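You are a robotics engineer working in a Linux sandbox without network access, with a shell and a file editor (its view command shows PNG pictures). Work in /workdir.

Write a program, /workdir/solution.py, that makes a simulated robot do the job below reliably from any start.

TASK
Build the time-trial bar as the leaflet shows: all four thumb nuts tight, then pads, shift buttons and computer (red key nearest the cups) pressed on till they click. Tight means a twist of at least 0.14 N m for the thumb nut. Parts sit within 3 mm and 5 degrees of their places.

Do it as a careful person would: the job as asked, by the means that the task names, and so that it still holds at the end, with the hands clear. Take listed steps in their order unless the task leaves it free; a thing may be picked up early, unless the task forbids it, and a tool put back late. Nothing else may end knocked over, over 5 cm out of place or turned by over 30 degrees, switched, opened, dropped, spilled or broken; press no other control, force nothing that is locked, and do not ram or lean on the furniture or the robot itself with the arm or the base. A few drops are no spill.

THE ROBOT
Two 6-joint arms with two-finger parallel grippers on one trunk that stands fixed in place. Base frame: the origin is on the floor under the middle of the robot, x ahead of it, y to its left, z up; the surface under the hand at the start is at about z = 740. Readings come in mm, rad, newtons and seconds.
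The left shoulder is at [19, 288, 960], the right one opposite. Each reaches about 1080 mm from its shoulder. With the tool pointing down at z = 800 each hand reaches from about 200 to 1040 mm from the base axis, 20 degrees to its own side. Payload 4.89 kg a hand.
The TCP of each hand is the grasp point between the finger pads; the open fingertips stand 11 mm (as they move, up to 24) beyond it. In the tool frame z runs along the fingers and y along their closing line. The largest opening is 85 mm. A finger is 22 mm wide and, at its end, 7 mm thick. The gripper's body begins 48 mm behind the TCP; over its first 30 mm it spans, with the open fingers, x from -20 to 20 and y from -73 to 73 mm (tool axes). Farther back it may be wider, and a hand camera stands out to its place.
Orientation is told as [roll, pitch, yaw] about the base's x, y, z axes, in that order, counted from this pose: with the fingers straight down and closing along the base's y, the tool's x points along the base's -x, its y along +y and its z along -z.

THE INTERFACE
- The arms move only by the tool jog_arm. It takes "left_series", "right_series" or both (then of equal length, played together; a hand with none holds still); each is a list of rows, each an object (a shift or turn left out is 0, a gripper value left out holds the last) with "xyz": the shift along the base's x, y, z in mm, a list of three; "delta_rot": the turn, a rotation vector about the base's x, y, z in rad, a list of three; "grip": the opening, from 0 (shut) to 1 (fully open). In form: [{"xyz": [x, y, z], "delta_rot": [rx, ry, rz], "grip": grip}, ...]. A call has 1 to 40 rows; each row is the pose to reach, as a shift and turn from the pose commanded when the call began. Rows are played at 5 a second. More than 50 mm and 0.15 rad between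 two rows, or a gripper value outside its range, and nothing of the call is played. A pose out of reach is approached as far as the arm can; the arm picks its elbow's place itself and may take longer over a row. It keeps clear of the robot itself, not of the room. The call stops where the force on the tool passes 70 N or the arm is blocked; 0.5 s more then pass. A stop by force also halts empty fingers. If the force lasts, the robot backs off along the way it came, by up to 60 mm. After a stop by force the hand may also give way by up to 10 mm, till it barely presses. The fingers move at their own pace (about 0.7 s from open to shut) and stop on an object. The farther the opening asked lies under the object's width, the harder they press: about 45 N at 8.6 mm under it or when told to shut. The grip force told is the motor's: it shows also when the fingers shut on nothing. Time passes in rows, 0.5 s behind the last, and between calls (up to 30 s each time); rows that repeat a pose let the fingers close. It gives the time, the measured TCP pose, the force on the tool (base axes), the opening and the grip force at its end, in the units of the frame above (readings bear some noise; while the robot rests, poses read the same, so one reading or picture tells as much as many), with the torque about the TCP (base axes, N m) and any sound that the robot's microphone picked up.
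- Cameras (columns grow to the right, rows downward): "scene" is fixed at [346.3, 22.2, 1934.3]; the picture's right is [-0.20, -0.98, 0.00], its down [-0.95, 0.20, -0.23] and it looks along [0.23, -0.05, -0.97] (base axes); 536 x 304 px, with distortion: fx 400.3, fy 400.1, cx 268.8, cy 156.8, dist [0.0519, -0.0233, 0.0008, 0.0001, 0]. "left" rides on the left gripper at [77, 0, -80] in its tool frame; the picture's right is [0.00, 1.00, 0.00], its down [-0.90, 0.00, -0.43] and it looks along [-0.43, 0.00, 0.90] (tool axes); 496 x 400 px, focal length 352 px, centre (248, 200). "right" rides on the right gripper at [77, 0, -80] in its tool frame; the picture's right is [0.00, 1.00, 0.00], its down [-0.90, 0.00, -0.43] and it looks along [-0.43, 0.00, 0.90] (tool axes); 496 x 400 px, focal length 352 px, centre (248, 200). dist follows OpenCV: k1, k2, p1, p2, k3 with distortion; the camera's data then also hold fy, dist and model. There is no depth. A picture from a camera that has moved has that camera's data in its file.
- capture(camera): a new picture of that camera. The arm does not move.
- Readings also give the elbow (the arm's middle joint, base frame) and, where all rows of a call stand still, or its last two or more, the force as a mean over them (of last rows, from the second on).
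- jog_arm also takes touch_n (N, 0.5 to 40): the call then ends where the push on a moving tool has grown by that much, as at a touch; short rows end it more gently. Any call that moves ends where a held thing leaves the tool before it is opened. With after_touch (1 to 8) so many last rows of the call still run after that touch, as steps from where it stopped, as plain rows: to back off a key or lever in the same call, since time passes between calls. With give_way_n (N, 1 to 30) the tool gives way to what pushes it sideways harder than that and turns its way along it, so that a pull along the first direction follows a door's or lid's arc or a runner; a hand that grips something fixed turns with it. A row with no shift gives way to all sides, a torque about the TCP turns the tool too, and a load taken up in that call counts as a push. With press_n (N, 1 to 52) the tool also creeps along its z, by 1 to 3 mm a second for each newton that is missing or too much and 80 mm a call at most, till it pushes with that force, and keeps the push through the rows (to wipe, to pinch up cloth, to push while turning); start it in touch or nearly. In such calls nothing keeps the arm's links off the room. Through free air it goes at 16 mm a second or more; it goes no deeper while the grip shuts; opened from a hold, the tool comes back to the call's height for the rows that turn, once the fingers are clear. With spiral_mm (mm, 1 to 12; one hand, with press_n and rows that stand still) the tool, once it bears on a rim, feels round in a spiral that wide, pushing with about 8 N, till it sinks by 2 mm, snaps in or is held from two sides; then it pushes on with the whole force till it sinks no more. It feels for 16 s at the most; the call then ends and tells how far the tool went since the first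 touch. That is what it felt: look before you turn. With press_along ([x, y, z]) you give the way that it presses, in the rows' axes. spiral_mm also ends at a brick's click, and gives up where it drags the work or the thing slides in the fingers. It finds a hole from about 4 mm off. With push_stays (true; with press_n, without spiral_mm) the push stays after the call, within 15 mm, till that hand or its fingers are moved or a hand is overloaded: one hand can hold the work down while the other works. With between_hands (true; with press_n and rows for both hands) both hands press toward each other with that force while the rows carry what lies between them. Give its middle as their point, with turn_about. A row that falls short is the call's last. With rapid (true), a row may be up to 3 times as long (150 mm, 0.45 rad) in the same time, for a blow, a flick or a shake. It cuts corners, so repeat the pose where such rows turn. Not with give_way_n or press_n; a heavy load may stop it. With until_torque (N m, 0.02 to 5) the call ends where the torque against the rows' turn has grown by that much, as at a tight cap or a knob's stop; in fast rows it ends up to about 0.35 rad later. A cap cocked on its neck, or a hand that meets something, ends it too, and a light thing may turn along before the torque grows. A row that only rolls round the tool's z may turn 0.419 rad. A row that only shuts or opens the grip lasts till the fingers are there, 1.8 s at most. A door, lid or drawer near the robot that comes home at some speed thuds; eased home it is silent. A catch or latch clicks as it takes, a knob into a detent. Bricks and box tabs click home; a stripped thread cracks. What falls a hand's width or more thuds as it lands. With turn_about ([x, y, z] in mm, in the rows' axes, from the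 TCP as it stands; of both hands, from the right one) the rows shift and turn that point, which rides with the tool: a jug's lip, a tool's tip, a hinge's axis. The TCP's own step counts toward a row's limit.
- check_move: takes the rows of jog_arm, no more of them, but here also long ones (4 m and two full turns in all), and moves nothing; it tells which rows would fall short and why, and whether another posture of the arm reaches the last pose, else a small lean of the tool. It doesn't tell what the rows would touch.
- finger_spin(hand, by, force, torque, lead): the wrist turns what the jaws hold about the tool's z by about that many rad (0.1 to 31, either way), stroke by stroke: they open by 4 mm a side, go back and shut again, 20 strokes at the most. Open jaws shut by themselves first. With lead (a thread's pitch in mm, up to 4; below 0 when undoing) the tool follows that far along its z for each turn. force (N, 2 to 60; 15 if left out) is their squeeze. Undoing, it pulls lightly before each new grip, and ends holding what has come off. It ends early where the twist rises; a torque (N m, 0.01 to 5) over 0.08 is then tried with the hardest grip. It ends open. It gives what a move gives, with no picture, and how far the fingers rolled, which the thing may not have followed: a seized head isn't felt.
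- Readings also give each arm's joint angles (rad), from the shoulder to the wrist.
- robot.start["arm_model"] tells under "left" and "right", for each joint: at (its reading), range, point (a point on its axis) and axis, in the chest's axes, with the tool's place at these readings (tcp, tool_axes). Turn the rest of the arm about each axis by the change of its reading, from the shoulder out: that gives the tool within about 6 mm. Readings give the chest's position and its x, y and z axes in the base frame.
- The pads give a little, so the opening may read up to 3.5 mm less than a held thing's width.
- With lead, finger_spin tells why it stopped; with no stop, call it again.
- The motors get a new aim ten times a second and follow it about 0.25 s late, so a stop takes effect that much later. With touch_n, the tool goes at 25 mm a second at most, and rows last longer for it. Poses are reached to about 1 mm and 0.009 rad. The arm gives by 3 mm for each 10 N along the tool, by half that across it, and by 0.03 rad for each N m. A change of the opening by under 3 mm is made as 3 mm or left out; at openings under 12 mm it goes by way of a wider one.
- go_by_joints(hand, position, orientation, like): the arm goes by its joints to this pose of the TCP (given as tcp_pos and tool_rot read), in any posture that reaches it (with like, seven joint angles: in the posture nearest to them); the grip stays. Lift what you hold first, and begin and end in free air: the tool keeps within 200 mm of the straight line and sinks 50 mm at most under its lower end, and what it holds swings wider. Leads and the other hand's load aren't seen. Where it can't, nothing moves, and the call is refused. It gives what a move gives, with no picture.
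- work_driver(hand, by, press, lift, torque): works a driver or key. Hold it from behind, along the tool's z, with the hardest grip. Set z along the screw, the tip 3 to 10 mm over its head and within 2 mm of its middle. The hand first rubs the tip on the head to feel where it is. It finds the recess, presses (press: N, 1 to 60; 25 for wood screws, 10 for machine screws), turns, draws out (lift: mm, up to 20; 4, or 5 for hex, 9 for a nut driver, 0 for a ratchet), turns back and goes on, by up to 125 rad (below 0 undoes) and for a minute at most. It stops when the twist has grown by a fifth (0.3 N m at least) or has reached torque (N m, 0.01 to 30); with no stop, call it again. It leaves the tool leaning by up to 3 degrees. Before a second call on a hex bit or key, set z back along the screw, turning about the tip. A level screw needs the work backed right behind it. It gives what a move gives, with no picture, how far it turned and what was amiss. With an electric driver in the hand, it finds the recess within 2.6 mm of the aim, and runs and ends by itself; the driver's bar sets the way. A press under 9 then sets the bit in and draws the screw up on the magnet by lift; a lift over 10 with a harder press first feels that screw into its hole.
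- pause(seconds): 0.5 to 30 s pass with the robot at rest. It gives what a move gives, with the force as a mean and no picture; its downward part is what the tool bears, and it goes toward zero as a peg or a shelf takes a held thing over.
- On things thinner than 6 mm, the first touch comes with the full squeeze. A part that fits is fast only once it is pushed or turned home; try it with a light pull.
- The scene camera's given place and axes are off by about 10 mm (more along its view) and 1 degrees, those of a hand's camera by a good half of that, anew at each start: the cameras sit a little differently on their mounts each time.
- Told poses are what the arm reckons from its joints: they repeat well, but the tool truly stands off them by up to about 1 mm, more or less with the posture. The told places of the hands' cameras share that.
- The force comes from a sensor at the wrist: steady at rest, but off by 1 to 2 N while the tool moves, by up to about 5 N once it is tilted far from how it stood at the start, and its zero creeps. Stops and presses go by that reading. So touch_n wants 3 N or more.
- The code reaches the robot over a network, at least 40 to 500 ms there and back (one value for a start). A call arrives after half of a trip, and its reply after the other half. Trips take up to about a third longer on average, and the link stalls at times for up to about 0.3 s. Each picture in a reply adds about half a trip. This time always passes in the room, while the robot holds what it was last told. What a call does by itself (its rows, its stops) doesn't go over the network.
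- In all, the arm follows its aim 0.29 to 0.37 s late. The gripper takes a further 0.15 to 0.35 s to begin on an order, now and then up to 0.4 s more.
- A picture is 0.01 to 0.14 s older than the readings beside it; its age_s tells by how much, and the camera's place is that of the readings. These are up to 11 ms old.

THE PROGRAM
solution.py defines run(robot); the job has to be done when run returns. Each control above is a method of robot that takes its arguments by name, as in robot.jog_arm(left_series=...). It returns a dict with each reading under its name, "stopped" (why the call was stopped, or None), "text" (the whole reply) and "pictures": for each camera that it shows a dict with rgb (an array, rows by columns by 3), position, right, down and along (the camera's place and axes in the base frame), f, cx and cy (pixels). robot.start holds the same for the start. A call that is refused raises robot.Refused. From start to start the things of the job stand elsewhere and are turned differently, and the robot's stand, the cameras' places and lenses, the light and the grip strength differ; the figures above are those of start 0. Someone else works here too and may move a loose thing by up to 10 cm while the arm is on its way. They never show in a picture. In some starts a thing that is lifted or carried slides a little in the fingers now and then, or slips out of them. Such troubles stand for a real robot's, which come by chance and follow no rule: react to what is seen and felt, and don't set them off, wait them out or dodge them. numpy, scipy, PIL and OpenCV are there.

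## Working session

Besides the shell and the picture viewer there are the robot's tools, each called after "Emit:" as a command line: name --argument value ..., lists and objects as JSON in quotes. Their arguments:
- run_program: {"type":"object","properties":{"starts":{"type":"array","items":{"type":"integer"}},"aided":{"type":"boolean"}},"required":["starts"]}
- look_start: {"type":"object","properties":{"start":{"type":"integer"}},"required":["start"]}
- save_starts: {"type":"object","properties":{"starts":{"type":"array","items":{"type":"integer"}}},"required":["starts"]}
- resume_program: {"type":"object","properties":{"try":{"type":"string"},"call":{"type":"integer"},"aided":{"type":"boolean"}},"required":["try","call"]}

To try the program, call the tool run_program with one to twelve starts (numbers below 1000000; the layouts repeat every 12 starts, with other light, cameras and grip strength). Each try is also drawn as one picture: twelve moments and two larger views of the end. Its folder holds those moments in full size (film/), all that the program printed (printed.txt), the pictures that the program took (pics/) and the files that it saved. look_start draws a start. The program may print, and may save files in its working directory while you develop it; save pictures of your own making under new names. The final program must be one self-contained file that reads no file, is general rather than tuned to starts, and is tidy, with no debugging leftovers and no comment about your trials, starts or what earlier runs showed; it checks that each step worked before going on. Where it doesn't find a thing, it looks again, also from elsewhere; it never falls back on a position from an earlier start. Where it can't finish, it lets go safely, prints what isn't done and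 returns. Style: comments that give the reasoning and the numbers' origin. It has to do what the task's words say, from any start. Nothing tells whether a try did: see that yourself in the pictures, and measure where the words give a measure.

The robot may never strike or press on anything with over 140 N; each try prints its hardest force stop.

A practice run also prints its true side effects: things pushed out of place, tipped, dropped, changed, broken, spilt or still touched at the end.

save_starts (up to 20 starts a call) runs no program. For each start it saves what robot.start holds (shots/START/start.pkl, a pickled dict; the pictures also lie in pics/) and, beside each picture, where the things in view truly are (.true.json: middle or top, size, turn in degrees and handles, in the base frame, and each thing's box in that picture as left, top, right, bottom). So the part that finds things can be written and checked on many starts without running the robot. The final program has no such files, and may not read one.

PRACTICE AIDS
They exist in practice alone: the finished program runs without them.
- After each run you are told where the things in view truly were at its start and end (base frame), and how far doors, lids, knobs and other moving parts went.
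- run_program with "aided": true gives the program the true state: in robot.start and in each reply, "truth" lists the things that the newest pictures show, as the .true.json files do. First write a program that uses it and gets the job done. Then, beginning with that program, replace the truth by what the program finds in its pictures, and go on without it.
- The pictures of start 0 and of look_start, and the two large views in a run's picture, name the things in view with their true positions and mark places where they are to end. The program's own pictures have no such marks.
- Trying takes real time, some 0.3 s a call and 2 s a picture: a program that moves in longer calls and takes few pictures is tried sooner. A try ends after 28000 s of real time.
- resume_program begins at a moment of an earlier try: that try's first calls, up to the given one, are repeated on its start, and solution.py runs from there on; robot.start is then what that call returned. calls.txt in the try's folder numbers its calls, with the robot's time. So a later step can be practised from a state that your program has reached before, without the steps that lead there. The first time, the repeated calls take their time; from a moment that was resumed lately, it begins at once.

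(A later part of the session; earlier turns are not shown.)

```bash
cd /workdir && cat src/i_build.py
```

```text
# ---------------------------------------------------------------------------------------------
# Building
# ---------------------------------------------------------------------------------------------

TOUCH = 6.0             # N; the force reading wanders by 2 N while the tool moves
TIGHT = 0.22            # N m; half as much again as the 0.14 asked, for the sensor's error
PITCH = 1.0             # mm; the M6 thread
RUN_DOWN = 25.0         # rad; a nut has 5.5 mm or 35 rad to go, so one that stops sooner than this is jammed
BACK_OFF = 65.0         # mm that the hand draws back from a part that it has let go
EASY_REACH = 820.0      # up to this x a hand can turn and lean every way
HANDY = (500.0, 300.0)  # x and y, to its own side, at which it has most freedom
ELBOW_ROOM = 90.0       # mm round a part within which another may be in the hand's way
ATTEMPTS = 25           # for one seat, with the fetching out of other parts that comes first


@dataclasses.dataclass
class Grasp:
    arm: Arm
    hold: Hold
    held: np.ndarray        # the part's pose in the tool frame
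    opening: float
    way_in: list            # waypoints from the grasp outwards, for the empty hand
    way_out: list           # the same for the hand with the part
    room: float


def release_gap(hold):
    """Openings under 12 mm are made by way of a wider one, which may not have room."""
    return np.clip(hold.width + 6, 14, FULL_GAP)


def plan_grasp(space, kind, where, tool, hold, winding, least=2.0):
    """The grasp with the tool at this pose, or None if hand or part would not keep clear."""
    held, with_part = inv(tool) @ where, space.plus(kind.shape, where)
    for opening in np.minimum((hold.width + 14, release_gap(hold) + 1), FULL_GAP):
        hand = Load(opening)
        room = min(with_part.room([tool], hand) + 0.5, space.room([tool], hand), space.room([tool], Load(hold.width)))
        if room > least and hand.over_table(tool) > least - 1.5 and space.posture([tool]) is not None:
            way_in, load = with_part.way_out(tool, hand, backwards(tool)), Load(hold.width, kind, held)
            way_out = way_in and (space.way_out(tool, load, lifts(tool)) or winding and space.wind_out(tool, load))
            if way_out:
                return Grasp(space.arm, hold, held, opening, way_in, way_out, room)
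    return None


def best_grasp(spaces, kind, where, sequel=None, seating=False, winding=False):
    """The plainest grasp, or None. sequel(arm, hold, held) gives the cost of what follows; None rules it out."""
    def awkwardness(rank, space, tool, hold, pitch):
        twist = abs(wrap(yaw_of(tool) - np.pi))
        return 3 * (rank + space.arm.balks_near(tool)) + 4 * pitch + 0.3 * twist + (not hold.seats)

    options = [(awkwardness(rank, space, tool, hold, pitch), space, tool, hold)
               for rank, space in enumerate(spaces) for tool, hold, pitch in grasps(kind, where)
               if not seating or hold.seats and pitch <= kind.lean]
    best, least = None, np.inf
    for cost, space, tool, hold in sorted(options, key=lambda option: option[0]):
        if cost >= least:
            break
        grasp = plan_grasp(space, kind, where, tool, hold, winding)
        further = None if grasp is None else sequel(space.arm, hold, grasp.held) if sequel else 0
        if further is not None:
            if winding or not sequel:
                return grasp
            cost += further + 0.4 * max(0, 8 - grasp.room) + 0.5 * (len(grasp.way_out) > 1)
            if cost < least:
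                best, least = grasp, cost
    return best


class Laying(NamedTuple):
    """A way to set a part down."""
    cost: float
    rest: np.ndarray        # its pose on the plane z = 0
    on_flank: bool


def layings(kind, held):
    """The ways to set down a part that is held so, the best first.

    The fingers lean by 60 degrees at most. A fallen part that doesn't come upright so is turned
    as far as it goes and left to topple, or else stood on its flank for a second go.
    """
    fingers = held[2, :3]
    askew, axis = np.arccos(np.clip(-fingers[2], -1, 1)), unit(np.cross(-TOP, fingers))
    ways = [Laying(15 * tilt, kind.lying(Rotation.from_rotvec(tilt * axis).apply(-TOP)), False)
            for tilt in np.unique(np.maximum(askew - np.radians((60, 48, 36, 24)), 0))]
    flank = kind.flank(fingers)
    if flank is not None and fingers[2] > 0:
        if flank @ fingers > 0.5:
            ways.append(Laying(10, kind.lying(flank), True))
        # A narrow part on its back needs a lean of only 40 degrees to roll onto its flank.
        tipped = unit(kind.settled(TOP) + 0.85 * flank)
        if tipped @ fingers > 0.5 and kind.settled(tipped) @ flank > 0.9:
            ways.append(Laying(11, kind.lying(tipped), False))
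    return sorted(ways, key=lambda way: way.cost)


def can_right(spaces, kind, where):
    """Whether a part on its flank can be pinched with the fingers within 56 degrees of its own downward way."""
    return any(plan_grasp(space, kind, where, tool, hold, False)
               for tool, hold, _ in grasps(kind, where) if tool[:3, 2] @ where[:3, 2] < -0.55 for space in spaces)


def pressure_points(kind, where):
    """Points on a part's top that lie well inside its footprint, so that a push doesn't tip it; the middle first."""
    skin = apply(where, kind.skin)
    foot = skin[skin[:, 2] < skin[:, 2].min() + 1.5]
    middle, tops = (foot.min(0) + foot.max(0)) / 2, []
    for place in [middle, *(0.3 * middle + 0.7 * foot[np.argmax(foot[:, :2] @ way)] for way in circle(1, n=8))]:
        column = place + np.outer(np.arange(100, 0, -0.5), (0, 0, 1))
        inside = column[kind.shape.distance(apply(inv(where), column), 1.0) < 0]
        if len(inside) and all(norm(inside[0] - top) > 8 for top in tops):
            tops.append(inside[0])
    return tops


class Slide(NamedTuple):
    """A move of the shut fingertips that takes a part along."""
    arm: Arm
    outside: np.ndarray     # the tool's pose in free air
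    start: np.ndarray       # and just short of the part
    by: np.ndarray
    back: np.ndarray        # the shift that takes the hand out again
    on_top: bool            # whether they press on its top, or else push it from behind


def plan_slide(spaces, kind, where):
    """How a part can be slid to where there is room to pinch it, or None."""
    hand, points, middle = Load(0), apply(where, kind.skin), middle_of(kind.shape, where)
    all_axes = leanings((0, 20, -20, 35, -35, 45, -45, 52, -52, 60, 65), 10)
    need, alone = min(2.0, spaces[0].distance(points, 3) - 0.5), Space(spaces[0].arm, [(kind.shape, where)])

    def usable(tools):
        tools = [tool for tool in tools if hand.over_table(tool) > 1.5 and spaces[0].room([tool], hand) > 3]
        options = [(space, tool) for tool in tools for space in spaces if space.posture([tool]) is not None]
        return sorted(options, key=lambda option: option[0].arm.balks_near(option[1]))

    @functools.cache
    def behind(angle):
        # The end of a leaning finger overhangs its lowest corner by up to 16 mm.
        way = heading(angle)
        point = np.r_[(middle + way * (((points - middle) @ way).min() - 16))[:2], TABLE_Z + 2.5]
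        return usable(touching(point, axes) for axes in all_axes if axes[:, 2] @ way > 0.7)

    def slides(on_top, angle, by):
        for space, tool in above if on_top else behind(angle):
            # On a sloping top the fingertips touch sooner than at the point aimed at.
            starts = (shifted(tool, (0, 0, z)) for z in (range(3, 21, 3) if on_top else [0]))
            start = next((each for each in starts if alone.room([each], hand) > 1), None)
            way_in = (start is not None and space.clear(tool, shifted(tool, by), hand, 3)
                      and space.way_out(start, hand, backwards(tool)))
            way_out = way_in and space.way_out(shifted(start, by), hand, [[(0, 0, 25)], *backwards(tool)])
            if way_out:
                yield Slide(space.arm, way_in[-1], start, by, (way_out[-1] - shifted(start, by))[:3, 3], on_top)

    above = usable(touching(top, axes) for top in pressure_points(kind, where) for axes in all_axes)
    # The shortest way, and rather towards the robot. The part may lag behind the fingers, so two
    # thirds of the way should do as well. The last resort is any move at all, and a fresh look.
    # The round parts are rather pushed low down, as a drag on their tops may tip them.
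    sides = (False, True) if kind.symmetry == ROUND else (True, False)
    for shares, on_top in itertools.product(((0.67, 1), (1,), ()), sides):
        lengths = (25, 45, 70, 110, 160) if shares else (70, 45, 35, 25)
        for length, angle in itertools.product(lengths, sorted(range(0, 360, 15), key=lambda a: abs(a - 180))):
            by = length * heading(angle)
            if all(spaces[0].distance(points + s * by, 3) >= need for s in np.linspace(0, 1, 16)):
                slide = next(slides(on_top, angle, by), None)
                if slide and all(best_grasp(spaces, kind, shifted(where, s * by)) for s in shares):
                    return slide
    return None


class Builder(Lookout):
    def __init__(self, robot):
        super().__init__(robot)
        self.carried = None     # the part in the hand and its grasp
        self.taken = None       # that part's pose in the tool frame as it was picked up

    # ---- Choosing ----

    def seat_turn(self, arm, kind, seat, hold, held):
        """The turn of the seat at which the hand fits best, with its cost; None if there is none."""
        filled = [(k, s) for k in KINDS[:KINDS.index(kind) + 1] for s in k.seats if s is not seat]
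        space, options = self.scene.space_with(arm, filled), []
        for turned in kind.alike(seat):
            tool = arm.stand @ turned @ inv(held)
            # With the camera on the robot's side the studs and the holes show best.
            options.append((abs(wrap(yaw_of(tool) - np.pi)), turned, tool))
        for cost, turned, tool in sorted(options, key=lambda option: option[0]):
            over = shifted(tool, (0, 0, kind.hover - seat[2, 3]))
            # The fingers fit between pad and cup with 1 mm to spare, so no room is asked for.
            if (space.posture([over, tool, tool @ pose((0, 0, -BACK_OFF))]) is not None
                    and space.room([tool], Load(release_gap(hold))) > -1):
                return cost, turned
        return None

    def seating_grasp(self, kind, seat, spaces, where):
        def sequel(arm, hold, held):
            turn = self.seat_turn(arm, kind, seat, hold, held)
            return 2 * turn[0] if turn else None
        return best_grasp(spaces, kind, where, sequel, seating=True) if tilt_of(where) < 0.1 else None

    def spaces(self, part, near=None):
        return [self.scene.space(arm, part) for arm in self.arms_for(part.middle if near is None else near[:3, 3])]

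    def shut_in(self, part, also=()):
        """Whether the bar, as built and with these seats filled too, leaves no way to pinch the part."""
        filled = [(p.kind, p.seat) for p in self.scene.parts if p.seat is not None] + list(also)
        spaces = [self.scene.space_with(arm, filled) for arm in self.arms_for(part.middle)]
        return best_grasp(spaces, part.kind, part.pose) is None

    def spots(self, part, near, blocked=None):
        """Some upright poses on free table from which the part will be easy to take, the nearest first.

        They are well away from the other part, if one is blocked by it.
        """
        scene, kind, arm = self.scene, part.kind, self.arms[0]
        space = scene.space(arm, part)
        low, high = scene.low + 60, np.minimum(scene.high - 60, (EASY_REACH, np.inf))
        places = grid(*(np.arange(a, b, 30) for a, b in zip(low, high)))
        # The ground round the bar is kept free, as the hand needs it.
        offset = abs(apply(inv(arm.stand), level(places, TABLE_Z))[:, :2] - (50, 0))
        places = places[np.any(offset > (170, 260), axis=1) & (offset[:, 1] < 450)]
        seat = next(s for s in kind.seats if not any(p.seat is s for p in scene.parts))
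        found, tried, count = [], 0, ROUND / kind.symmetry + 2
        if part.fell:
            # Turning a part over takes a far lean.
            near, count = np.multiply(HANDY, (1, np.copysign(1, near[1]))), 3 * count
        for x, y in places[norm(places - near[:2]).argsort()]:
            for yaw in np.arange(0, 2 * np.pi / kind.symmetry, np.pi / 4):
                where = flat(x, y, TABLE_Z, yaw) @ pose((-kind.shape.bounds[:, 0].mean(), 0, 0))
                points = apply(where, kind.skin)
                if (np.all(points[:, :2] > low - 20) and space.distance(points, 31) > 30
                        and (blocked is None or blocked.distance(points) > ELBOW_ROOM + 10)):
                    tried += 1
                    spaces = [scene.space_ahead(each, part) for each in self.arms_for(where[:3, 3])]
                    if self.seating_grasp(kind, seat, spaces, where):
                        found.append(where)
            if len(found) >= count or tried > 100:
                break
        return found

    def spot_for(self, arm, part, spots, hold, held, any_way=True):
        """The laying and the tool pose that set the part down on the first spot where the hand fits; or None."""
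        kind, space = part.kind, self.scene.space(arm, part)
        hand, load = Load(min(release_gap(hold) + 4, FULL_GAP)), Load(hold.width, kind, held)
        for laying in layings(kind, held)[:None if any_way else 1]:
            for spot in spots:
                tools = [where @ laying.rest @ inv(held) for where in kind.alike(spot)]
                for tool in sorted(tools, key=lambda tool: gap_between(arm.aim, tool)[1]):
                    # Where the part has been turned over or has slid, the fingers may touch down first by a little.
                    if (hand.over_table(tool) > -8 and space.posture([tool]) is not None
                            and min(space.room([tool], hand), space.room([tool], load)) > 8
                            and space.way_out(tool, load, [[(0, 0, 50)]])
                            and space.way_out(tool, hand, backwards(tool)[:1])
                            and (not laying.on_flank or can_right(self.spaces(part, tool), kind, tool @ held))):
                        return laying, tool
        return None

    # ---- Taking and setting down ----

    def load(self):
        part, grasp = self.carried
        return Load(grasp.hold.width, part.kind, grasp.held)

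    def check_hold(self):
        part, grasp = self.carried
        if not grasp.hold.fits(grasp.arm.gap):
            raise Trouble(f"the {part.kind.name} is not in the fingers as it should be")

    def reach_in(self, arm, outside, tool, opening):
        """Takes the hand to a pose in free air, then slowly on, feeling for anything in the way."""
        if not self.go(arm, outside, Load(opening), NEAR / 2):
< truncated lines 275-406 >
...ne)
        if grasp and self.take(part, grasp):
            self.set_down(spots)
        return grasp is not None

    def slide(self, part):
        """Slides a part out of a corner. Returns False if no fingertip can get at it."""
        plan = plan_slide(self.spaces(part), part.kind, part.pose)
        note("drag", part.kind.name, part.pose, plan and (plan[0].name, plan[2], plan[3], plan[5]))
        if plan is None:
            return False
        arm, before = plan.arm, part.middle
        arm.balks.append(plan.start)        # if the part is still there next time, this way was no good
        if self.inspect(arm, part, plan.outside):
            outside, start = (shifted(tool, (part.middle - before) * [1, 1, 0]) for tool in (plan.outside, plan.start))
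            self.reach_in(arm, outside, start, 0)
            if plan.on_top:
                arm.play([shifted(start, (0, 0, -z)) for z in range(1, 8)], touch_n=4)
            feel = {"press_n": 8, "press_along": [0, 0, -1]} if plan.on_top else {"touch_n": 2 * TOUCH}
            arm.play([arm.aim] * 4 + arm.rows_through([shifted(arm.aim, plan.by)], 3), **feel)
            note("  dragged", inv(shifted(start, plan.by)) @ arm.tool, arm.read("force"), arm.reading["stopped"])
            part.pose, end = shifted(part.pose, plan.by), at_height(arm.aim, start[2, 3])
            arm.travel(arm.rows_through([end, shifted(end, plan.back)], 6))
            if part.kind.symmetry == ROUND:
                part.fell = True        # it may have tipped or rolled
                part.lose(part.middle)
            else:
                self.inspect(arm, part)
        return True

    def work_free(self, part):
        """Does one thing towards making a part easy to take. Returns False if there is none."""
        if self.set_aside(part) or self.shut_in(part) and (self.set_aside(part, winding=True) or self.slide(part)):
            return True
        gaps = {p: part.distance(apply(p.pose, p.kind.skin)) for p in self.scene.loose() if p is not part}
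        neighbours = [p for p in sorted(gaps, key=gaps.get) if gaps[p] < ELBOW_ROOM]
        return any(self.set_aside(p, blocked=part) for p in neighbours) or self.slide(part)

    # ---- Mounting ----

    def line_up(self, seat, turned):
        """Brings the part 3 mm over its entry, by pictures that show it together with the stand."""
        part, grasp = self.carried
        arm, kind, stand = grasp.arm, part.kind, grasp.arm.stand
        over, planned = at_height(turned, kind.entry + 3), grasp.held
        for look in range(4):
            view = self.measure_hold()
            others = [(kind.shape, view.tool @ grasp.held)] + self.scene.built(arm)[1:]
            stand, _ = fit(STAND, arm.stand, [view], others, (1, 1, 0.5, 0.002, 0.002, 0.003), reaches=(4, 2, 1.5))
            off = inv(stand @ over) @ view.tool @ grasp.held
            note("  line up", off, "stand", inv(arm.stand @ over) @ stand @ over)
            keep(view, [(kind.shape, view.tool @ grasp.held), (STAND, stand)], "lineup")
            slid = not close(planned, grasp.held, 3, 0.06)
            if slid and self.seat_turn(arm, kind, seat, grasp.hold, grasp.held) is None:
                raise Trouble(f"the {kind.name} has slid too far in the fingers")
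            if look and norm(off[:2, 3]) < 0.4 and close(np.eye(4), off, 1.5, 0.02):
                break
            arm.exactly(stand @ over @ inv(grasp.held))
        return stand

    def height(self, stand):
        """How high the underside of the held part is on the stand."""
        grasp = self.carried[1]
        return (inv(stand) @ grasp.arm.tool @ grasp.held)[2, 3]

    def lower(self, stand, seat):
        """Lowers the part till it bears, feeling for the way in if it catches. Returns whether it is in."""
        part, grasp = self.carried
        arm, kind = grasp.arm, part.kind
        start, height = arm.aim, self.height(stand)
        # Slowly where it may meet something, as a stop takes 0.3 s.
        levels = [*np.arange(height - 1.3, kind.entry - 3, -1.3), *np.arange(kind.entry - 3, seat[2, 3] + 3, -4)]
        levels += [*np.arange(min(seat[2, 3] + 3, levels[-1] - 1.3), seat[2, 3] - 5, -1.3)]
        arm.play([shifted(start, (0, 0, z - height)) for z in levels], touch_n=TOUCH)
        self.check_hold()
        note("  lowered", self.height(stand) - seat[2, 3], arm.read("force"), arm.heard)
        if self.height(stand) > seat[2, 3] + kind.proud or kind.fastening == "screw":
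            arm.play([arm.aim] * 3, press_n=12, spiral_mm=3, press_along=[0, 0, -1])
            self.check_hold()
            note("  felt", self.height(stand) - seat[2, 3], arm.read("force"), arm.reading["stopped"], arm.heard)
        return self.height(stand) <= seat[2, 3] + kind.proud

    def centre(self, y):
        """The play of its holes lets an extension's tip stand up to 4 mm aside. A pinch on its tube centres it."""
        part = next(p for p in self.scene.parts if p.kind.name == "extension" and p.seat[1, 3] == y)
        hold = TUBE_HOLDS[-1]
        for arm in self.arms_for(apply(self.arms[0].stand, part.seat[:3, 3])):
            space, hand = self.scene.space(arm), Load(hold.width + 14)
            for tool in (tool for tool, each, _ in grasps(part.kind, arm.stand @ part.seat) if each is hold):
                way = space.room([tool], hand) > 2 and space.way_out(tool, hand, backwards(tool))
                if way:
                    self.reach_in(arm, way[-1], tool, hand.gap)
                    arm.grip(0)
                    pinched = hold.fits(arm.gap)
                    note("  centre", arm.name, arm.gap, arm.read("force"), inv(tool) @ arm.tool, inv(arm.stand) @ tool)
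                    arm.grip(hand.gap)
                    arm.travel(arm.rows_through(way, 8))
                    if not pinched:
                        raise Trouble("the fingers didn't shut on the extension")
                    return

    def spin(self, arm, way, torque):
        """Spins the nut between the fingers down (way 1) or up (-1). Returns why that ended, and how far it went."""
        rolled = 0.0
        for _ in range(5):
            reading = arm.call("finger_spin", hand=arm.name, by=31 * way, lead=PITCH * way, torque=torque)
            rolled += abs(reading["fingers rolled"])
            note("  spin", rolled, arm.tool[2, 3] - TABLE_Z, reading["stopped"], arm.heard)
            if reading["stopped"]:
                break
        return reading["stopped"] or "", rolled

    def screw_tight(self, arm):
        """Returns whether the nut came tight at the end of its thread. If not, it is in the fingers again."""
        why, rolled = self.spin(arm, 1, TIGHT)
        if "twist" in why and rolled > RUN_DOWN:
            return True
        self.spin(arm, -1, 3 * TIGHT)
        arm.grip(0)
        self.check_hold()
        return False

    def press_till_click(self, arm, most):
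        """Presses harder step by step, so that no more force is used than this fit needs."""
        def clicked():
            return "click" in arm.heard or "snap" in arm.heard

        for force in range(12, most + 1, 8):
            if not clicked():
                arm.play([arm.aim] * 6, press_n=force, press_along=[0, 0, -1])
                note("  press", force, self.height(arm.stand), arm.read("force"), arm.heard)
        return clicked()

    def press_home(self, free):
        """Returns whether the part has clicked in. If not, it is in the fingers again."""
        part, grasp = self.carried
        arm = grasp.arm
        # Push fits take up to 45 N, but the pinch slips at about that; the rest is done on the part's top.
        if self.press_till_click(arm, 36):
            return True
        arm.relax(free)
        pinch = arm.aim
        over = touching(apply(pinch @ grasp.held, (0, 0, part.kind.shape.bounds[-1, 2] + 4)), pinch[:3, :3])
        arm.move_fingers(release_gap(grasp.hold), over)
        arm.play([shifted(over, (0, 0, -z)) for z in range(1, 9)], touch_n=4)
        if self.press_till_click(arm, 52):
            return True
        arm.travel(arm.rows_through([over], 5))
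        arm.move_fingers(release_gap(grasp.hold), pinch)
        self.check_hold()
        return False

    def fasten(self, free):
        part, grasp = self.carried
        if part.kind.fastening == "screw":
            grasp.arm.relax(free)
            return self.screw_tight(grasp.arm)
        return part.kind.fastening == "stack" or self.press_home(free)

    def sits(self, arm, part):
        """Whether a part shows on its seat, from where the hand is or else from two other sides."""
        kind, where, views = part.kind, arm.stand @ part.seat, []
        for _ in range(3):
            views += self.look_at([arm], kind.shape, where, part, 200, views) if views else [arm.look()]
            belief, fitted = examine(kind.shape, where, views[-1:], self.scene.built(arm, part), (2, 2, 2, 0.02, 0.02, 0.03))
            note("  seated", belief, inv(where) @ fitted)
            keep(views[-1], [(kind.shape, fitted)], "seated")
            if belief > 0.25:
                return True
        return False

    def put_on(self, seat, turned):
        part, grasp = self.carried
        arm, kind = grasp.arm, part.kind
        self.carry(arm.stand @ at_height(turned, kind.hover) @ inv(grasp.held))
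        for _ in range(3):
            stand = self.line_up(seat, turned)
            free, arm.heard = arm.read("force"), ""
            if self.lower(stand, turned) and self.fasten(free):
                break
            arm.relax(free)
            arm.travel(arm.rows_through([shifted(arm.aim, (0, 0, kind.entry + 8 - self.height(stand)))], 5))
        else:
            part.fell = True        # it may be the wrong way up, and is to be looked at afresh
            raise Trouble(f"the {kind.name} doesn't go home on its seat")
        note("  let go", inv(stand @ turned) @ arm.tool @ grasp.held)
        self.let_go(free)
        self.draw_back(arm)
        part.seat = seat
        if not self.sits(arm, part):
            part.seat, part.fell = None, True
            part.lose(arm.tool[:3, 3])
            raise Trouble(f"the {kind.name} doesn't show on its seat")

    def lift_clear(self, arm):
        """Takes the hand straight out and up, as a part that it has let fall may lie anywhere close by."""
        space, load = self.scene.space(arm), self.load() if self.carried else Load(arm.gap)
        way = space.way_out(arm.aim, load, [[(0, 0, 0)]] + (lifts if self.carried else backwards)(arm.aim))
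        top = way and space.rise(way[-1], load, OVERHEAD)
        if way and not close(arm.aim, top, 1, 0.01) and arm.reaches([*way, top]):
            arm.travel(arm.rows_through([*way, way[-1], top], 15))

    def recover(self):
        """Gets the hand free and empty after something went wrong."""
        arm = self.busy
        if self.carried:
            part, grasp = self.carried
            arm.grip(0)
            part.fell |= not grasp.hold.fits(arm.gap)
            grasp.hold = grasp.hold._replace(width=arm.gap)
            if arm.gap < SHUT:
                note("  DROPPED", part.kind.name, inv(arm.stand) @ arm.tool)
                part.lose(arm.tool[:3, 3])
                self.carried = None
        if arm:
            self.lift_clear(arm)
        if self.carried:
            # The nearest spots may be out of this arm's reach.
            places = arm.tool[:3, 3], np.multiply(HANDY, (1, arm.side))
            self.set_down([spot for place in places for spot in self.spots(self.carried[0], place)])

    def mount(self, kind, seat):
        """One try at filling a seat, or at what has to be done first. Returns whether it is filled."""
        scene = self.scene
        for part in scene.missing():
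            needed = part.kind is kind and not scene.loose(kind) and part.searches < 3
            if part.pose is None and (part.last is not None or needed):
                self.hunt(part)
        if not scene.loose(kind):
            raise Trouble(f"no {kind.name} is to be found")
        place = apply(self.arms[0].stand, seat[:3, 3] * [1, 5, 1])
        parts = sorted(scene.loose(kind), key=lambda part: norm(part.middle - place))
        options = ((part, self.seating_grasp(kind, seat, self.spaces(part), part.pose)) for part in parts)
        part, grasp = next((option for option in options if option[1]), (parts[0], None))
        # What this step would shut in is fetched out while that can still be done.
        if any(self.shut_in(p, [(kind, seat)]) and self.work_free(p) for p in scene.loose() if p is not part):
            return False
        if grasp:
            turned = self.seat_turn(grasp.arm, kind, seat, grasp.hold, grasp.held)[1]
            if self.take(part, grasp):
                self.put_on(seat, turned)
        elif not any(self.work_free(each) for each in parts):
            # What is in the way may have been moved since it was seen.
            for part in parts:
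                self.inspect(self.arms_for(part.middle)[0], part)
            raise Trouble(f"no hand can get at the {kind.name}")
        return part.seat is seat

    def fill(self, kind, seat):
        for attempt in range(ATTEMPTS):
            try:
                self.recover()
                # The rear nut, being the first on its side, clamps the extension as it stands.
                if kind.fastening == "screw" and seat[0, 3] < 0 and attempt < 4:
                    self.centre(seat[1, 3])
                if self.mount(kind, seat):
                    return
            except Trouble as trouble:
                print(f"Trying again: {trouble}.")
                note("  TROUBLE", trouble, self.busy and (self.busy.tool, self.busy.gap, self.busy.read("force")))
        raise Trouble(f"the {kind.name} could not be mounted")

    def build(self):
        self.survey()
        for kind in KINDS:
            for seat in kind.seats:
                if not any(part.seat is seat for part in self.scene.parts):
                    note("STEP", kind.name, seat[:3, 3])
                    checkpoint(self)
                    self.fill(kind, seat)

    def put_down_here(self):
        """The last resort for a part in the hand: straight down till it bears."""
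        if self.carried:
            free = self.busy.read("force")
            self.busy.play(self.busy.rows_through([at_height(self.busy.aim, TABLE_Z)], 4), touch_n=4)
            self.let_go(free)
            self.draw_back(self.busy)

    def withdraw(self):
        if self.busy:
            self.park(self.busy)


def run(robot):
    builder = Builder(robot)
    for stage in (builder.build, builder.recover, builder.put_down_here, builder.withdraw):
        try:
            stage()
        except Trouble as trouble:
            print(f"Given up: {trouble}.")
    left = [part.kind.name for part in builder.scene.parts if part.seat is None]
    print(f"Not mounted: {', '.join(left)}." if left else "The bar is built.")
```

```bash
cd /workdir && sed -n 272,410p src/i_build.py
```

```text
    def reach_in(self, arm, outside, tool, opening):
        """Takes the hand to a pose in free air, then slowly on, feeling for anything in the way."""
        if not self.go(arm, outside, Load(opening), NEAR / 2):
            raise Trouble(f"there is no way for the {arm.name} hand")
        # The arm doesn't act on the last mm of a move, so it settles from a little way off.
        arm.travel([outside @ pose((3, 3, 0), (0, 0, 0.03))] + [outside] * 3)
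        if not arm.reaches([tool]):
            raise Trouble(f"the {arm.name} hand can't reach in")
        free = arm.read("force")
        if arm.play(arm.rows_through([tool], 5), touch_n=TOUCH):
            arm.relax(free)
            if gap_between(tool, arm.tool)[0] > 2.5:
                arm.travel(arm.rows_through([outside], 8))
                # One of the parts round about may have been moved.
                for part in self.scene.loose():
                    if norm(part.middle - tool[:3, 3]) < 170 + part.kind.radius:
                        self.inspect(arm, part)
                raise Trouble(f"the {arm.name} hand met something on its way in")

    def take(self, part, grasp):
        """Picks the part up. Returns False, with nothing touched, if a close look calls for a new plan."""
        arm, kind = grasp.arm, part.kind
        arm.balks.append(part.pose @ inv(grasp.held))       # till the fingers have shut on the part
        if not self.inspect(arm, part, grasp.way_in[-1]):
            return False
        tool = part.pose @ inv(grasp.held)
        grasp = plan_grasp(self.scene.space(arm, part), kind, part.pose, tool, grasp.hold, winding=True, least=1.2)
        if grasp is None:
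            return False
        note("  take", kind.name, arm.name, grasp.hold, "tilt", np.degrees(np.pi - tilt_of(tool)), "room", grasp.room, len(grasp.way_out))
        self.reach_in(arm, grasp.way_in[-1], tool, grasp.opening)
        arm.grip(0)
        note("  gripped", arm.gap, arm.read("grip_force"), arm.read("force"), inv(tool) @ arm.tool)
        if not grasp.hold.fits(arm.gap):
            arm.grip(grasp.opening)
            arm.travel(arm.rows_through(grasp.way_in, 8))
            raise Trouble(f"the fingers didn't shut on the {kind.name}")
        arm.balks.pop()
        # The fingers centre the part; along them it stays where it lay.
        offset = (inv(tool) @ arm.tool)[:3, 3] * [1, 0, 1]
        self.taken = grasp.held = shifted(grasp.held, -offset)
        self.carried, part.held, part.handled = (part, grasp), True, True
        part.fell, part.pose, part.searches = tilt_of(part.pose) > 0.1, None, 0
        # Corners are held for a moment, or the lagging arm would cut them.
        way = [shifted(corner, arm.aim[:3, 3] - tool[:3, 3]) for corner in grasp.way_out for _ in range(3)]
        arm.travel(arm.rows_through(way[:-2], 8))
        self.check_hold()
        return True

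    def carry(self, goal):
        part, grasp = self.carried
        if not self.go(grasp.arm, goal, self.load(), NEAR / 2):
            raise Trouble(f"there is no way to carry the {part.kind.name}")
        self.check_hold()

    def measure_hold(self):
        """Looks how the part sits in the fingers, where it may have slid. Returns the view."""
        part, grasp = self.carried
        view, kind = grasp.arm.look(), part.kind
        pinch = pose(apply(self.taken, grasp.hold.centre))

        def match(slide, freedom, about, reach):
            where, matches = fit(kind.shape, view.tool @ pinch @ slide @ inv(pinch) @ self.taken, [view],
                                 freedom=freedom, reaches=(reach, 0.6 * reach, 3, 2, 2), about=about)
            return support(matches), inv(view.tool) @ where

        # One picture hardly tells the distance of a small part, but the table has fixed its height.
        firm, grasp.held = match(np.eye(4), (1.5, 1.5, 0.15, 0.01, 0.01, 0.02), pose(grasp.hold.centre), 6)
        note("  held", firm, inv(self.taken) @ grasp.held)
        # Given more freedom, any shape matches a little better; only a clear gain tells of a slide.
        bar, best = firm + (0.15 if gap_between(self.taken, grasp.held)[0] < 2 else -0.05), 0.0
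        if bar > 0.95:
            return view
        # The pads leave a part free only in their own plane.
        for x, z, pitch in grid((0, -8, 8), (0, 5, 10), (0, -0.15, 0.15, -0.35, 0.35)):
            guess = pose((x, 0, z), (0, pitch, 0))
            belief, held = match(guess, (10, 1, 10, 0.01, 0.3, 0.015), inv(self.taken) @ pinch, 10)
            if belief > max(best, bar):
                best, grasp.held = belief, held
            if best > 0.8:
                break
        if best: note("  SLID", best, inv(pinch) @ grasp.held @ inv(self.taken) @ pinch)
        if max(best, firm) < 0.5:
            grasp.held = self.taken
            raise Trouble(f"the {kind.name} can't be made out in the fingers")
        slide, self.taken = gap_between(self.taken, grasp.held)[0], grasp.held
        if kind.symmetry == ROUND and slide > 2:
            raise Trouble(f"the {kind.name} has slid in the fingers")
        return view

    def let_go(self, free):
        """Eases off and opens the fingers just enough. Returns the part and its pose."""
        part, grasp = self.carried
        arm = grasp.arm
        arm.relax(free)
        where = arm.tool @ grasp.held
        arm.grip(max(arm.gap, release_gap(grasp.hold)))
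        self.carried, part.held = None, False
        return part, where

    def draw_back(self, arm):
        arm.travel(arm.rows_through([arm.aim @ pose((0, 0, -25))], 8) + [arm.aim @ pose((0, 0, -BACK_OFF))])

    def set_down(self, spots):
        part, grasp = self.carried
        arm = grasp.arm
        laying, tool = self.spot_for(arm, part, spots, grasp.hold, grasp.held) or (None, None)
        if tool is None:
            raise Trouble(f"there is no free spot for the {part.kind.name}")
        self.carry(shifted(tool, (0, 0, 50)))
        free = arm.read("force")
        arm.play([shifted(tool, (0, 0, z)) for z in (*range(45, 9, -5), *np.arange(8, -15, -1.5))], touch_n=4)
        self.check_hold()
        part, where = self.let_go(free)
        note("  set down", where)
        if laying.on_flank:
            # Pictures of a flat part on its edge hardly tell its top from its underside, so that is kept in mind.
            part.pose = tool @ grasp.held
        elif part.fell or tilt_of(where) > 0.15:
            part.fell = True
            part.lose(where[:3, 3])
        else:
            part.pose = flat(*where[:2, 3], TABLE_Z, yaw_of(where))
        self.draw_back(arm)

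    def set_aside(self, part, winding=False, blocked=None):
        """Moves a part to where it is easy to take. Returns False if no hand can get at it."""
        spots = self.spots(part, part.middle, blocked)

        def sequel(arm, hold, held):
            found = self.spot_for(arm, part, spots, hold, held, any_way=part.fell)
            return found and found[0].cost

        grasp = best_grasp(self.spaces(part), part.kind, part.pose, sequel, winding=winding)
        note("set aside", part.kind.name, part.pose, len(spots), grasp is not None)
        if grasp and self.take(part, grasp):
            self.set_down(spots)
        return grasp is not None
```

```bash
cd /workdir && cat src/g_scene.py
```

```text
# ---------------------------------------------------------------------------------------------
# The scene: what is known of the room and of where each part is
# ---------------------------------------------------------------------------------------------

REACH_LOW, REACH_HIGH = (180.0, -950.0), (1280.0, 950.0)    # what the hand cameras can survey
FRINGE = 70.0           # the outer strip of that, where they see too little of what stands on the table
WORKPLACE = 680.0       # mm to either side of the stand; what lies beyond belongs to other jobs
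KNOCK = Body([box((-20, 20), (-20, 20), (-60, -40))])       # marks a place that the palm has to shun


def overlaps(shape, where, things):
    return Obstacles(things).distance(apply(where, shape.inside), 1.0) < 0


def middle_of(shape, where):
    return apply(where, shape.bounds.mean(0))


class Part:
    def __init__(self, kind):
        self.kind = kind
        self.pose = None        # where it lies loose; None while it is held, mounted or missing
        self.seat = None        # its place on the stand, once it is mounted
        self.last = None        # where it was last known to be, till it has been looked for there
        self.fell = False       # whether it has been dropped, so that it may lie on any side
        self.held = False
        self.handled = False    # whether it has ever been picked up
        self.searches = 0       # how often the whole table has been searched for it

    @property
    def middle(self):
        return middle_of(self.kind.shape, self.pose)

    def distance(self, points):
        return self.kind.shape.distance(apply(inv(self.pose), points), 200).min()

    def lose(self, near):
        self.pose, self.held, self.last = None, False, np.r_[near[:2], TABLE_Z]


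class Scene:
    def __init__(self, arms):
        self.arms = arms
        self.parts = [Part(kind) for kind in KINDS for _ in kind.seats]
        self.leaflets, self.walls, self.clutter = [], [], []
        self.parked = {}        # each arm's body at its resting place
        self.decoys = []        # kinds and places at which a close look showed something else
        self.low, self.high = np.array(REACH_LOW), np.array(REACH_HIGH)     # the table's corners

    def loose(self, kind=None):
        return [p for p in self.parts if p.pose is not None and kind in (None, p.kind)]

    def missing(self, kind=None):
        return [p for p in self.parts if p.pose is None and p.seat is None and not p.held and kind in (None, p.kind)]

    def built(self, arm, but=None):
        if arm.stand is None:
            return []
        mounted = [p for p in self.parts if p.seat is not None and p is not but]
        return [(STAND, arm.stand)] + [(p.kind.shape, arm.stand @ p.seat) for p in mounted]

    def shapes(self, arm, but=None):
        """All things of known shape, which may hide others in a picture."""
        return self.built(arm, but) + self.leaflets + [(p.kind.shape, p.pose) for p in self.loose() if p is not but]

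    def fixed(self, arm):
        others = [body for other, body in self.parked.items() if other is not arm]
        return self.clutter + self.walls + others + [(KNOCK, tool) for tool in arm.knocks]

    def space(self, arm, but=None):
        return Space(arm, self.shapes(arm, but) + self.fixed(arm))

    def space_with(self, arm, filled):
        """The space as it would be with these seats filled and no loose parts about."""
        built = [(kind.shape, arm.stand @ seat) for kind, seat in filled]
        return Space(arm, [(STAND, arm.stand)] + built + self.leaflets + self.fixed(arm))

    def space_ahead(self, arm, part):
        """The space as it will be when it is this part's turn."""
        step = KINDS.index(part.kind)
        built = self.space_with(arm, [(kind, seat) for kind in KINDS[:step + 1] for seat in kind.seats])
        return Space(arm, built.things + [(p.kind.shape, p.pose) for p in self.loose() if p is not part])

    def find_stand(self, views):
        table = TableMap(views, [], (300, -400), (1000, 400))
        found = table.search(*pattern(STAND), np.radians(np.arange(-45, 46, 3)), 1)
        return found[0][1] if found and found[0][0] > 0.2 else None

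    def find_leaflets(self, views):
        arm = self.arms[0]
        known = self.built(arm)
        table = TableMap(views, known, (arm.stand[0, 3] + 100, -1200), (REACH_HIGH[0], 1200))
        found = []
        for side in (1, -1):
            for score, guess in table.search(*leaflet_corner(side), np.radians(np.arange(-15, 16, 1.5)), 6):
                belief, where = examine(LEAFLET, guess, views, known, reaches=(12, 8, 4, 2))
                found.append((score * belief, where))
        self.leaflets = []
        for merit, where in sorted(found, key=lambda entry: -entry[0]):
            if merit > 0.11 and not overlaps(LEAFLET, where, self.shapes(arm)):
                self.leaflets.append((LEAFLET, where))

    def find_edges(self, views):
        """The table's edges. Nothing is known of the room beyond, so a wall is assumed on each but the front one."""
        arm = self.arms[0]
        table = TableMap(views, self.shapes(arm), REACH_LOW, REACH_HIGH)
        self.walls = []
        for axis, corner, sign in ((0, self.low, -1), (0, self.high, 1), (1, self.low, -1), (1, self.high, 1)):
            span = (self.low[0], self.high[0]) if axis else arm.stand[1, 3] + np.array([-600, 600])
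            edge = table.long_line(axis, span, arm.stand[axis, 3] + sign * np.array([280, 1500]))
            if edge is None and axis:
                edge = corner[axis] - sign * FRINGE
            if edge is not None:
                corner[axis] = edge
                if (axis, sign) != (0, -1):
                    extent = [(-2000, 2000), (-2000, 2000), (0, 2500)]
                    extent[axis] = (edge, edge + sign * 1000)
                    self.walls.append((Body([box(*extent)]), np.eye(4)))

    def find_clutter(self, views):
        table = TableMap(views, self.shapes(self.arms[0]), self.low, self.high)
        self.clutter = [(Body([solid]), np.eye(4)) for solid in table.clutter(self.low + 25, self.high - 25)]

    def match(self, part, views):
        """How credible a loose part is near its pose in these views, and where exactly."""
        # Each fit starts from the table again, or its small errors in height would add up.
        height = apply(part.pose, part.kind.shape.corners)[:, 2].min() - TABLE_Z
        guess = shifted(part.pose, (0, 0, -height)) if height < 3 else part.pose
        belief, where = examine(part.kind.shape, guess, views, self.shapes(views[-1].arm, part))
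        # A round part's fit spins freely, and would take the planned grasp round with it.
        return belief, where @ flat(0, 0, 0, -yaw_of(inv(guess) @ where) * (part.kind.symmetry == ROUND))

    def map(self, views, known, low, high):
        return TableMap(views, known, np.maximum(low, self.low - 30), np.minimum(high, self.high + 30))

    def decoy(self, kind, where):
        middle = middle_of(kind.shape, where)
        return (abs(middle[1] - self.arms[0].stand[1, 3]) > WORKPLACE
                or any(k is kind and norm(at - middle) < 10 for k, at in self.decoys))

    def find_parts(self, views, least, low=REACH_LOW, high=REACH_HIGH, only=None):
        """Looks for the missing parts, or for only one, between two corners. Returns the finds with their merits."""
        arm = views[-1].arm
        known = self.shapes(arm)
        table = self.map(views, known, low, high)
        wanted, guesses, found = [only] if only else [part for part in self.missing() if not part.fell], [], {}
        for kind in KINDS:
            count = sum(part.kind is kind for part in wanted)
            for score, guess in table.search(*pattern(kind.shape), kind.yaws(np.eye(4)), count + 5) if count else ():
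                belief, where = examine(kind.shape, guess, views, known)
                if belief > 0.5 and not self.decoy(kind, where):
                    guesses.append((score * belief, kind, where))
        for merit, kind, where in sorted(guesses, key=lambda entry: -entry[0]):
            parts = [part for part in wanted if part.kind is kind and part.pose is None]
            if merit > least and parts and not overlaps(kind.shape, where, self.shapes(arm)):
                part = min(parts, key=lambda p: np.inf if p.last is None else norm(p.last - where[:3, 3]))
                part.pose, found[part] = where, merit
                note("  found", kind.name, merit, where)
        return found

    def find_fallen(self, part, views, low=REACH_LOW, high=REACH_HIGH):
        """Looks for a dropped part, on any of its sides and on or against other things.

        Returns how credible the best pose is, and that pose.
        """
        kind, shape, random = part.kind, part.kind.shape, np.random.default_rng(0)
        known = self.shapes(views[-1].arm, part)
        table = self.map(views, [each for each in known if each[0].colour == shape.colour] + self.leaflets, low, high)
        # It can't lie where something else does: what was there before it fell, unless it knocked that aside.
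        solid = self.built(views[-1].arm) + self.leaflets + (self.clutter if part.handled else [])
        solid += [(p.kind.shape, p.pose) for p in self.loose() if p is not part and self.match(p, views)[0] > 0.7]
        things = Obstacles(known)

        def judge(guess, freedom):
            belief, where = examine(shape, guess, views, known, freedom)
            skin = apply(where, kind.skin)
            height = skin[:, 2].min() - TABLE_Z
            borne = -3 < min(height, abs(things.distance(skin, 10))) < 4 and not overlaps(shape, where, solid)
            shown = sorted(view.share(shape, where, known) for view in views)[-2:]
            # A pad's outline is the same either way up, so a pose that also explains marks counts for more.
            index, outline = shape.edges_seen(apply(inv(where), views[-1].camera[:3, 3]))
            marks = shape.is_mark[index]
            belief *= 1 + 0.5 * np.average(marks, weights=shape.lengths[index] * (outline | marks))
            return belief * ramp(min(shown), 0, 0.3) * (borne and not self.decoy(kind, where)), where

        def guesses(rests, heights, count):
            found = [(score, guess @ raised) for rest in rests for raised in (shifted(rest, (0, 0, z)) for z in heights)
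                     for score, guess in table.search(*pattern(shape, raised), kind.yaws(rest), 4)]
            return [guess for _, guess in best(found, count)]

        def best(pool, count=1):
            return sorted(pool, key=lambda entry: -entry[0])[:count]

        # The map is too coarse to tell how a small part is turned.
        turns = np.radians(range(0, 360, 30)) if kind.radius < 15 else [0]
        lying = best([judge(turned_about(guess, middle_of(shape, guess), (0, 0, yaw)), ON_TABLE)
                      for guess in guesses(kind.rests, [0], 10) for yaw in turns] + [(0, None)])[0]
        if lying[0] > 0.9:
            return lying
        pool = [judge(guess, LEANING) for guess in (
            *guesses(kind.rests, [0, 10, 20, 30], 20), *guesses(kind.rests, range(40, 170, 10), 10),
            *guesses(kind.slants(), [0], 20), *[part.pose] * (part.pose is not None))]
        # One that has come down on the bar may hang there rolled over by any angle.
        rolls = [turned_about(np.eye(4), kind.holds[0].centre * TOP, k * np.pi / 6 * END) for k in range(1, 12)]
        pool += [judge(where @ roll, LEANING) for _, where in best(pool, 4) for roll in rolls]
        # A leaning part matches its guess only roughly, so the best fits are shaken and tried again.
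        for spread in np.linspace(0.6, 0.1, 150 * bool(pool)):
            where = best(pool, 8)[int(min(len(pool), 8) * random.random() ** 2)][1]
            shaken = turned_about(where, middle_of(shape, where), spread * random.normal(size=3) * 0.6)
            pool.append(judge(shifted(shaken, 8 * spread * random.normal(size=3)), LEANING))
        # Given more freedom, any shape matches a little better.
        return best([lying] + [entry for entry in pool if entry[0] > lying[0] + 0.08])[0]
```

```bash
cd /workdir && python3 pics.py 052 138:743,747,755,758,761,764 && cat pics.py sv.py replay.py t101.py
```

```text
from sv import *
import sys
def show(items,cols=5,sc=.62):
    ims=[]
    for run,c in items:
        pm=picmap(run);k=min(pm,key=lambda k:abs(k-c))
        im=cv2.resize(cv2.imread(f'runs/{run}/pics/{pm[k]}.png')[::-1,::-1],None,fx=sc,fy=sc,interpolation=cv2.INTER_AREA);im=(255*(im/255.)**.75).astype(np.uint8);cv2.putText(im,f'{run[9:]}:{k}',(3,14),0,.5,(0,255,255),1);ims.append(im)
    sheet(ims,cols)
if __name__=='__main__':
    r=sys.argv[1];show([(f'{r}_start{a.split(":")[0]}',int(c)) for a in sys.argv[2:] for c in a.split(':')[1].split(',')])
from dev import *
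import json
def load(n,run='012'):
    d=pickle.load(open(f'/workdir/runs/{run}_start{n}/shots.pkl','rb'))
    arms={'left':FakeArm(),'right':FakeArm()}
    vs=[]
    for h,t,p in d['shots']:
        v=View(p,arms[h]);v.tag=(h,t);vs.append(v)
    return arms,vs
def truth(n):
    out=[]
    for c in ('scene','left','right'):
        for t in json.load(open(f'/workdir/shots/{n}/pics/000_{c}.true.json'))['things']:
            if not any(u['centre']==t['centre'] for u in out): out.append(t)
    return out
def silhouette(v,things):
    m=np.zeros(v.rgb.shape[:2],np.uint8)
    for sh,T in things:
        for s in sh.solids:
            q=apply(inv(v.camera)@T,s.corners)
            if (q[:,2]>3).sum()<3: continue
            uv=v.focal*q[:,:2]/np.maximum(q[:,2:],3)+v.centre
            cv2.fillConvexPoly(m,cv2.convexHull(uv.round().astype(np.int32)),1)
    return m
def mosaic(vs,h=0,cell=2.,x0=150,x1=1250,y0=-950,y1=750):
    X,Y=np.meshgrid(np.arange(x1,x0,-cell),np.arange(y1,y0,-cell),indexing='ij');P=np.dstack([X,Y,np.full_like(X,740+h)])
    L=[]
    for v in vs:
        uv=v.project(P);m=cv2.dilate(silhouette(v,[v.fingers]),np.ones((9,9)))
        uvf=np.clip(uv,-5,5000).astype(np.float32)
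        ok=cv2.remap(1-m,uvf[...,0],uvf[...,1],cv2.INTER_NEAREST)>0
        im=v.sample(v.rgb,uv).astype(np.float32);im[~ok]=np.nan;L.append(im)
    import warnings;warnings.simplefilter('ignore')
    return np.nan_to_num(np.nanmedian(L,0)).astype(np.uint8)[:,:,::-1].copy()
def runview(run,name,arm,gap=85):
    d=json.load(open(f'/workdir/runs/{run}/pics/{name}.json'));d['rgb']=cv2.imread(f'/workdir/runs/{run}/pics/{name}.png')[:,:,::-1].copy()
    arm.reading=dict(arm.reading);arm.reading[arm.name+'_finger_gap']=gap
    return View(d,arm)
def runworld(run,cp):
    s=pickle.load(open(f'/workdir/runs/{run}/cp{cp}.pkl','rb'));n=int(run.split('start')[1])%12
    class R: start=pickle.load(open(f'/workdir/shots/{n}/start.pkl','rb'))
    R.start['arm_model']=s['model'];R.start.update(s['chest']);R.start['pictures']=dict(zip(('left','right'),s['lens']))
    b=Builder(R);restore(b,s);return b
def picmap(run):
    "call number -> picture name"
    calls=[int(l.split()[0]) for l in open(f'/workdir/runs/{run}/calls.txt') if 'capture' in l]
    names=sorted({os.path.basename(f)[:-5] for f in glob.glob(f'/workdir/runs/{run}/pics/*.json') if not os.path.basename(f).startswith('000')},key=lambda x:int(x.split('_')[0]))
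    return dict(zip(calls,names))
from sv import *
import dev,sys
def survey_from(run):
    n=int(run.split('start')[1]);pm=picmap(run)
    class R: start=pickle.load(open(f'/workdir/shots/{n%12}/start.pkl','rb'))
    lens={}
    for h in ('left','right'):
        p=next(p for p in pm.values() if p.endswith(h));d=json.load(open(f'/workdir/runs/{run}/pics/{p}.json'));d['rgb']=cv2.imread(f'/workdir/runs/{run}/pics/{p}.png')[:,:,::-1].copy();lens[h]=d
    R.start['pictures']=lens
    b=Builder(R);b.park=lambda arm:None
    names=[p for c,p in pm.items() if c<110]
    def look_from(arm,tool):
        for p in names:
            if p.endswith(arm.name):
                v=runview(run,p,arm)
                if close(v.tool,tool,12,.06): names.remove(p);return [v]
        return []
    b.look_from=look_from;b.confirm=lambda p,v:True
    b.survey();del b.look_from,b.confirm,b.park
    return b
if __name__=='__main__':
    run=sys.argv[1];b=survey_from(run);pickle.dump(state(b),open(f'runs/{run}/cp0.pkl','wb'))
from sv import *
import dev
run='049_start128';pm=picmap(run);b=runworld(run,339);K=KIND['extension']
print([ (K.settled(unit(d)).round(2)) for d in [(0,0,1),(0,.3,1),(0,1,1),(0,1.3,1),(0,1,0),(0,1,-.5),(0,1,-1),(0,.5,-1)]],K.shape.inside.mean(0))
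part=next(p for p in b.scene.parts if p.kind is K and p.pose[1,3]<0);part.lose(np.array([627,-60.]));part.fell=part.handled=True
ims=[]
for cs in ((366,369,372,376),(379,382),(385,388)):
    views=[runview(run,pm[c],b.arms[0 if 'left' in pm[c] else 1]) for c in cs]
    t0=time.time();r=300 if len(cs)>2 else K.radius+40
    bel,where=b.scene.find_fallen(part,views,part.last[:2]-r,part.last[:2]+r);print(bel,fmt(where),time.time()-t0);part.pose=where
    ims.append(overlay(views[-1],[(K.shape,where)],sc=1))
sheet(ims,3)
```

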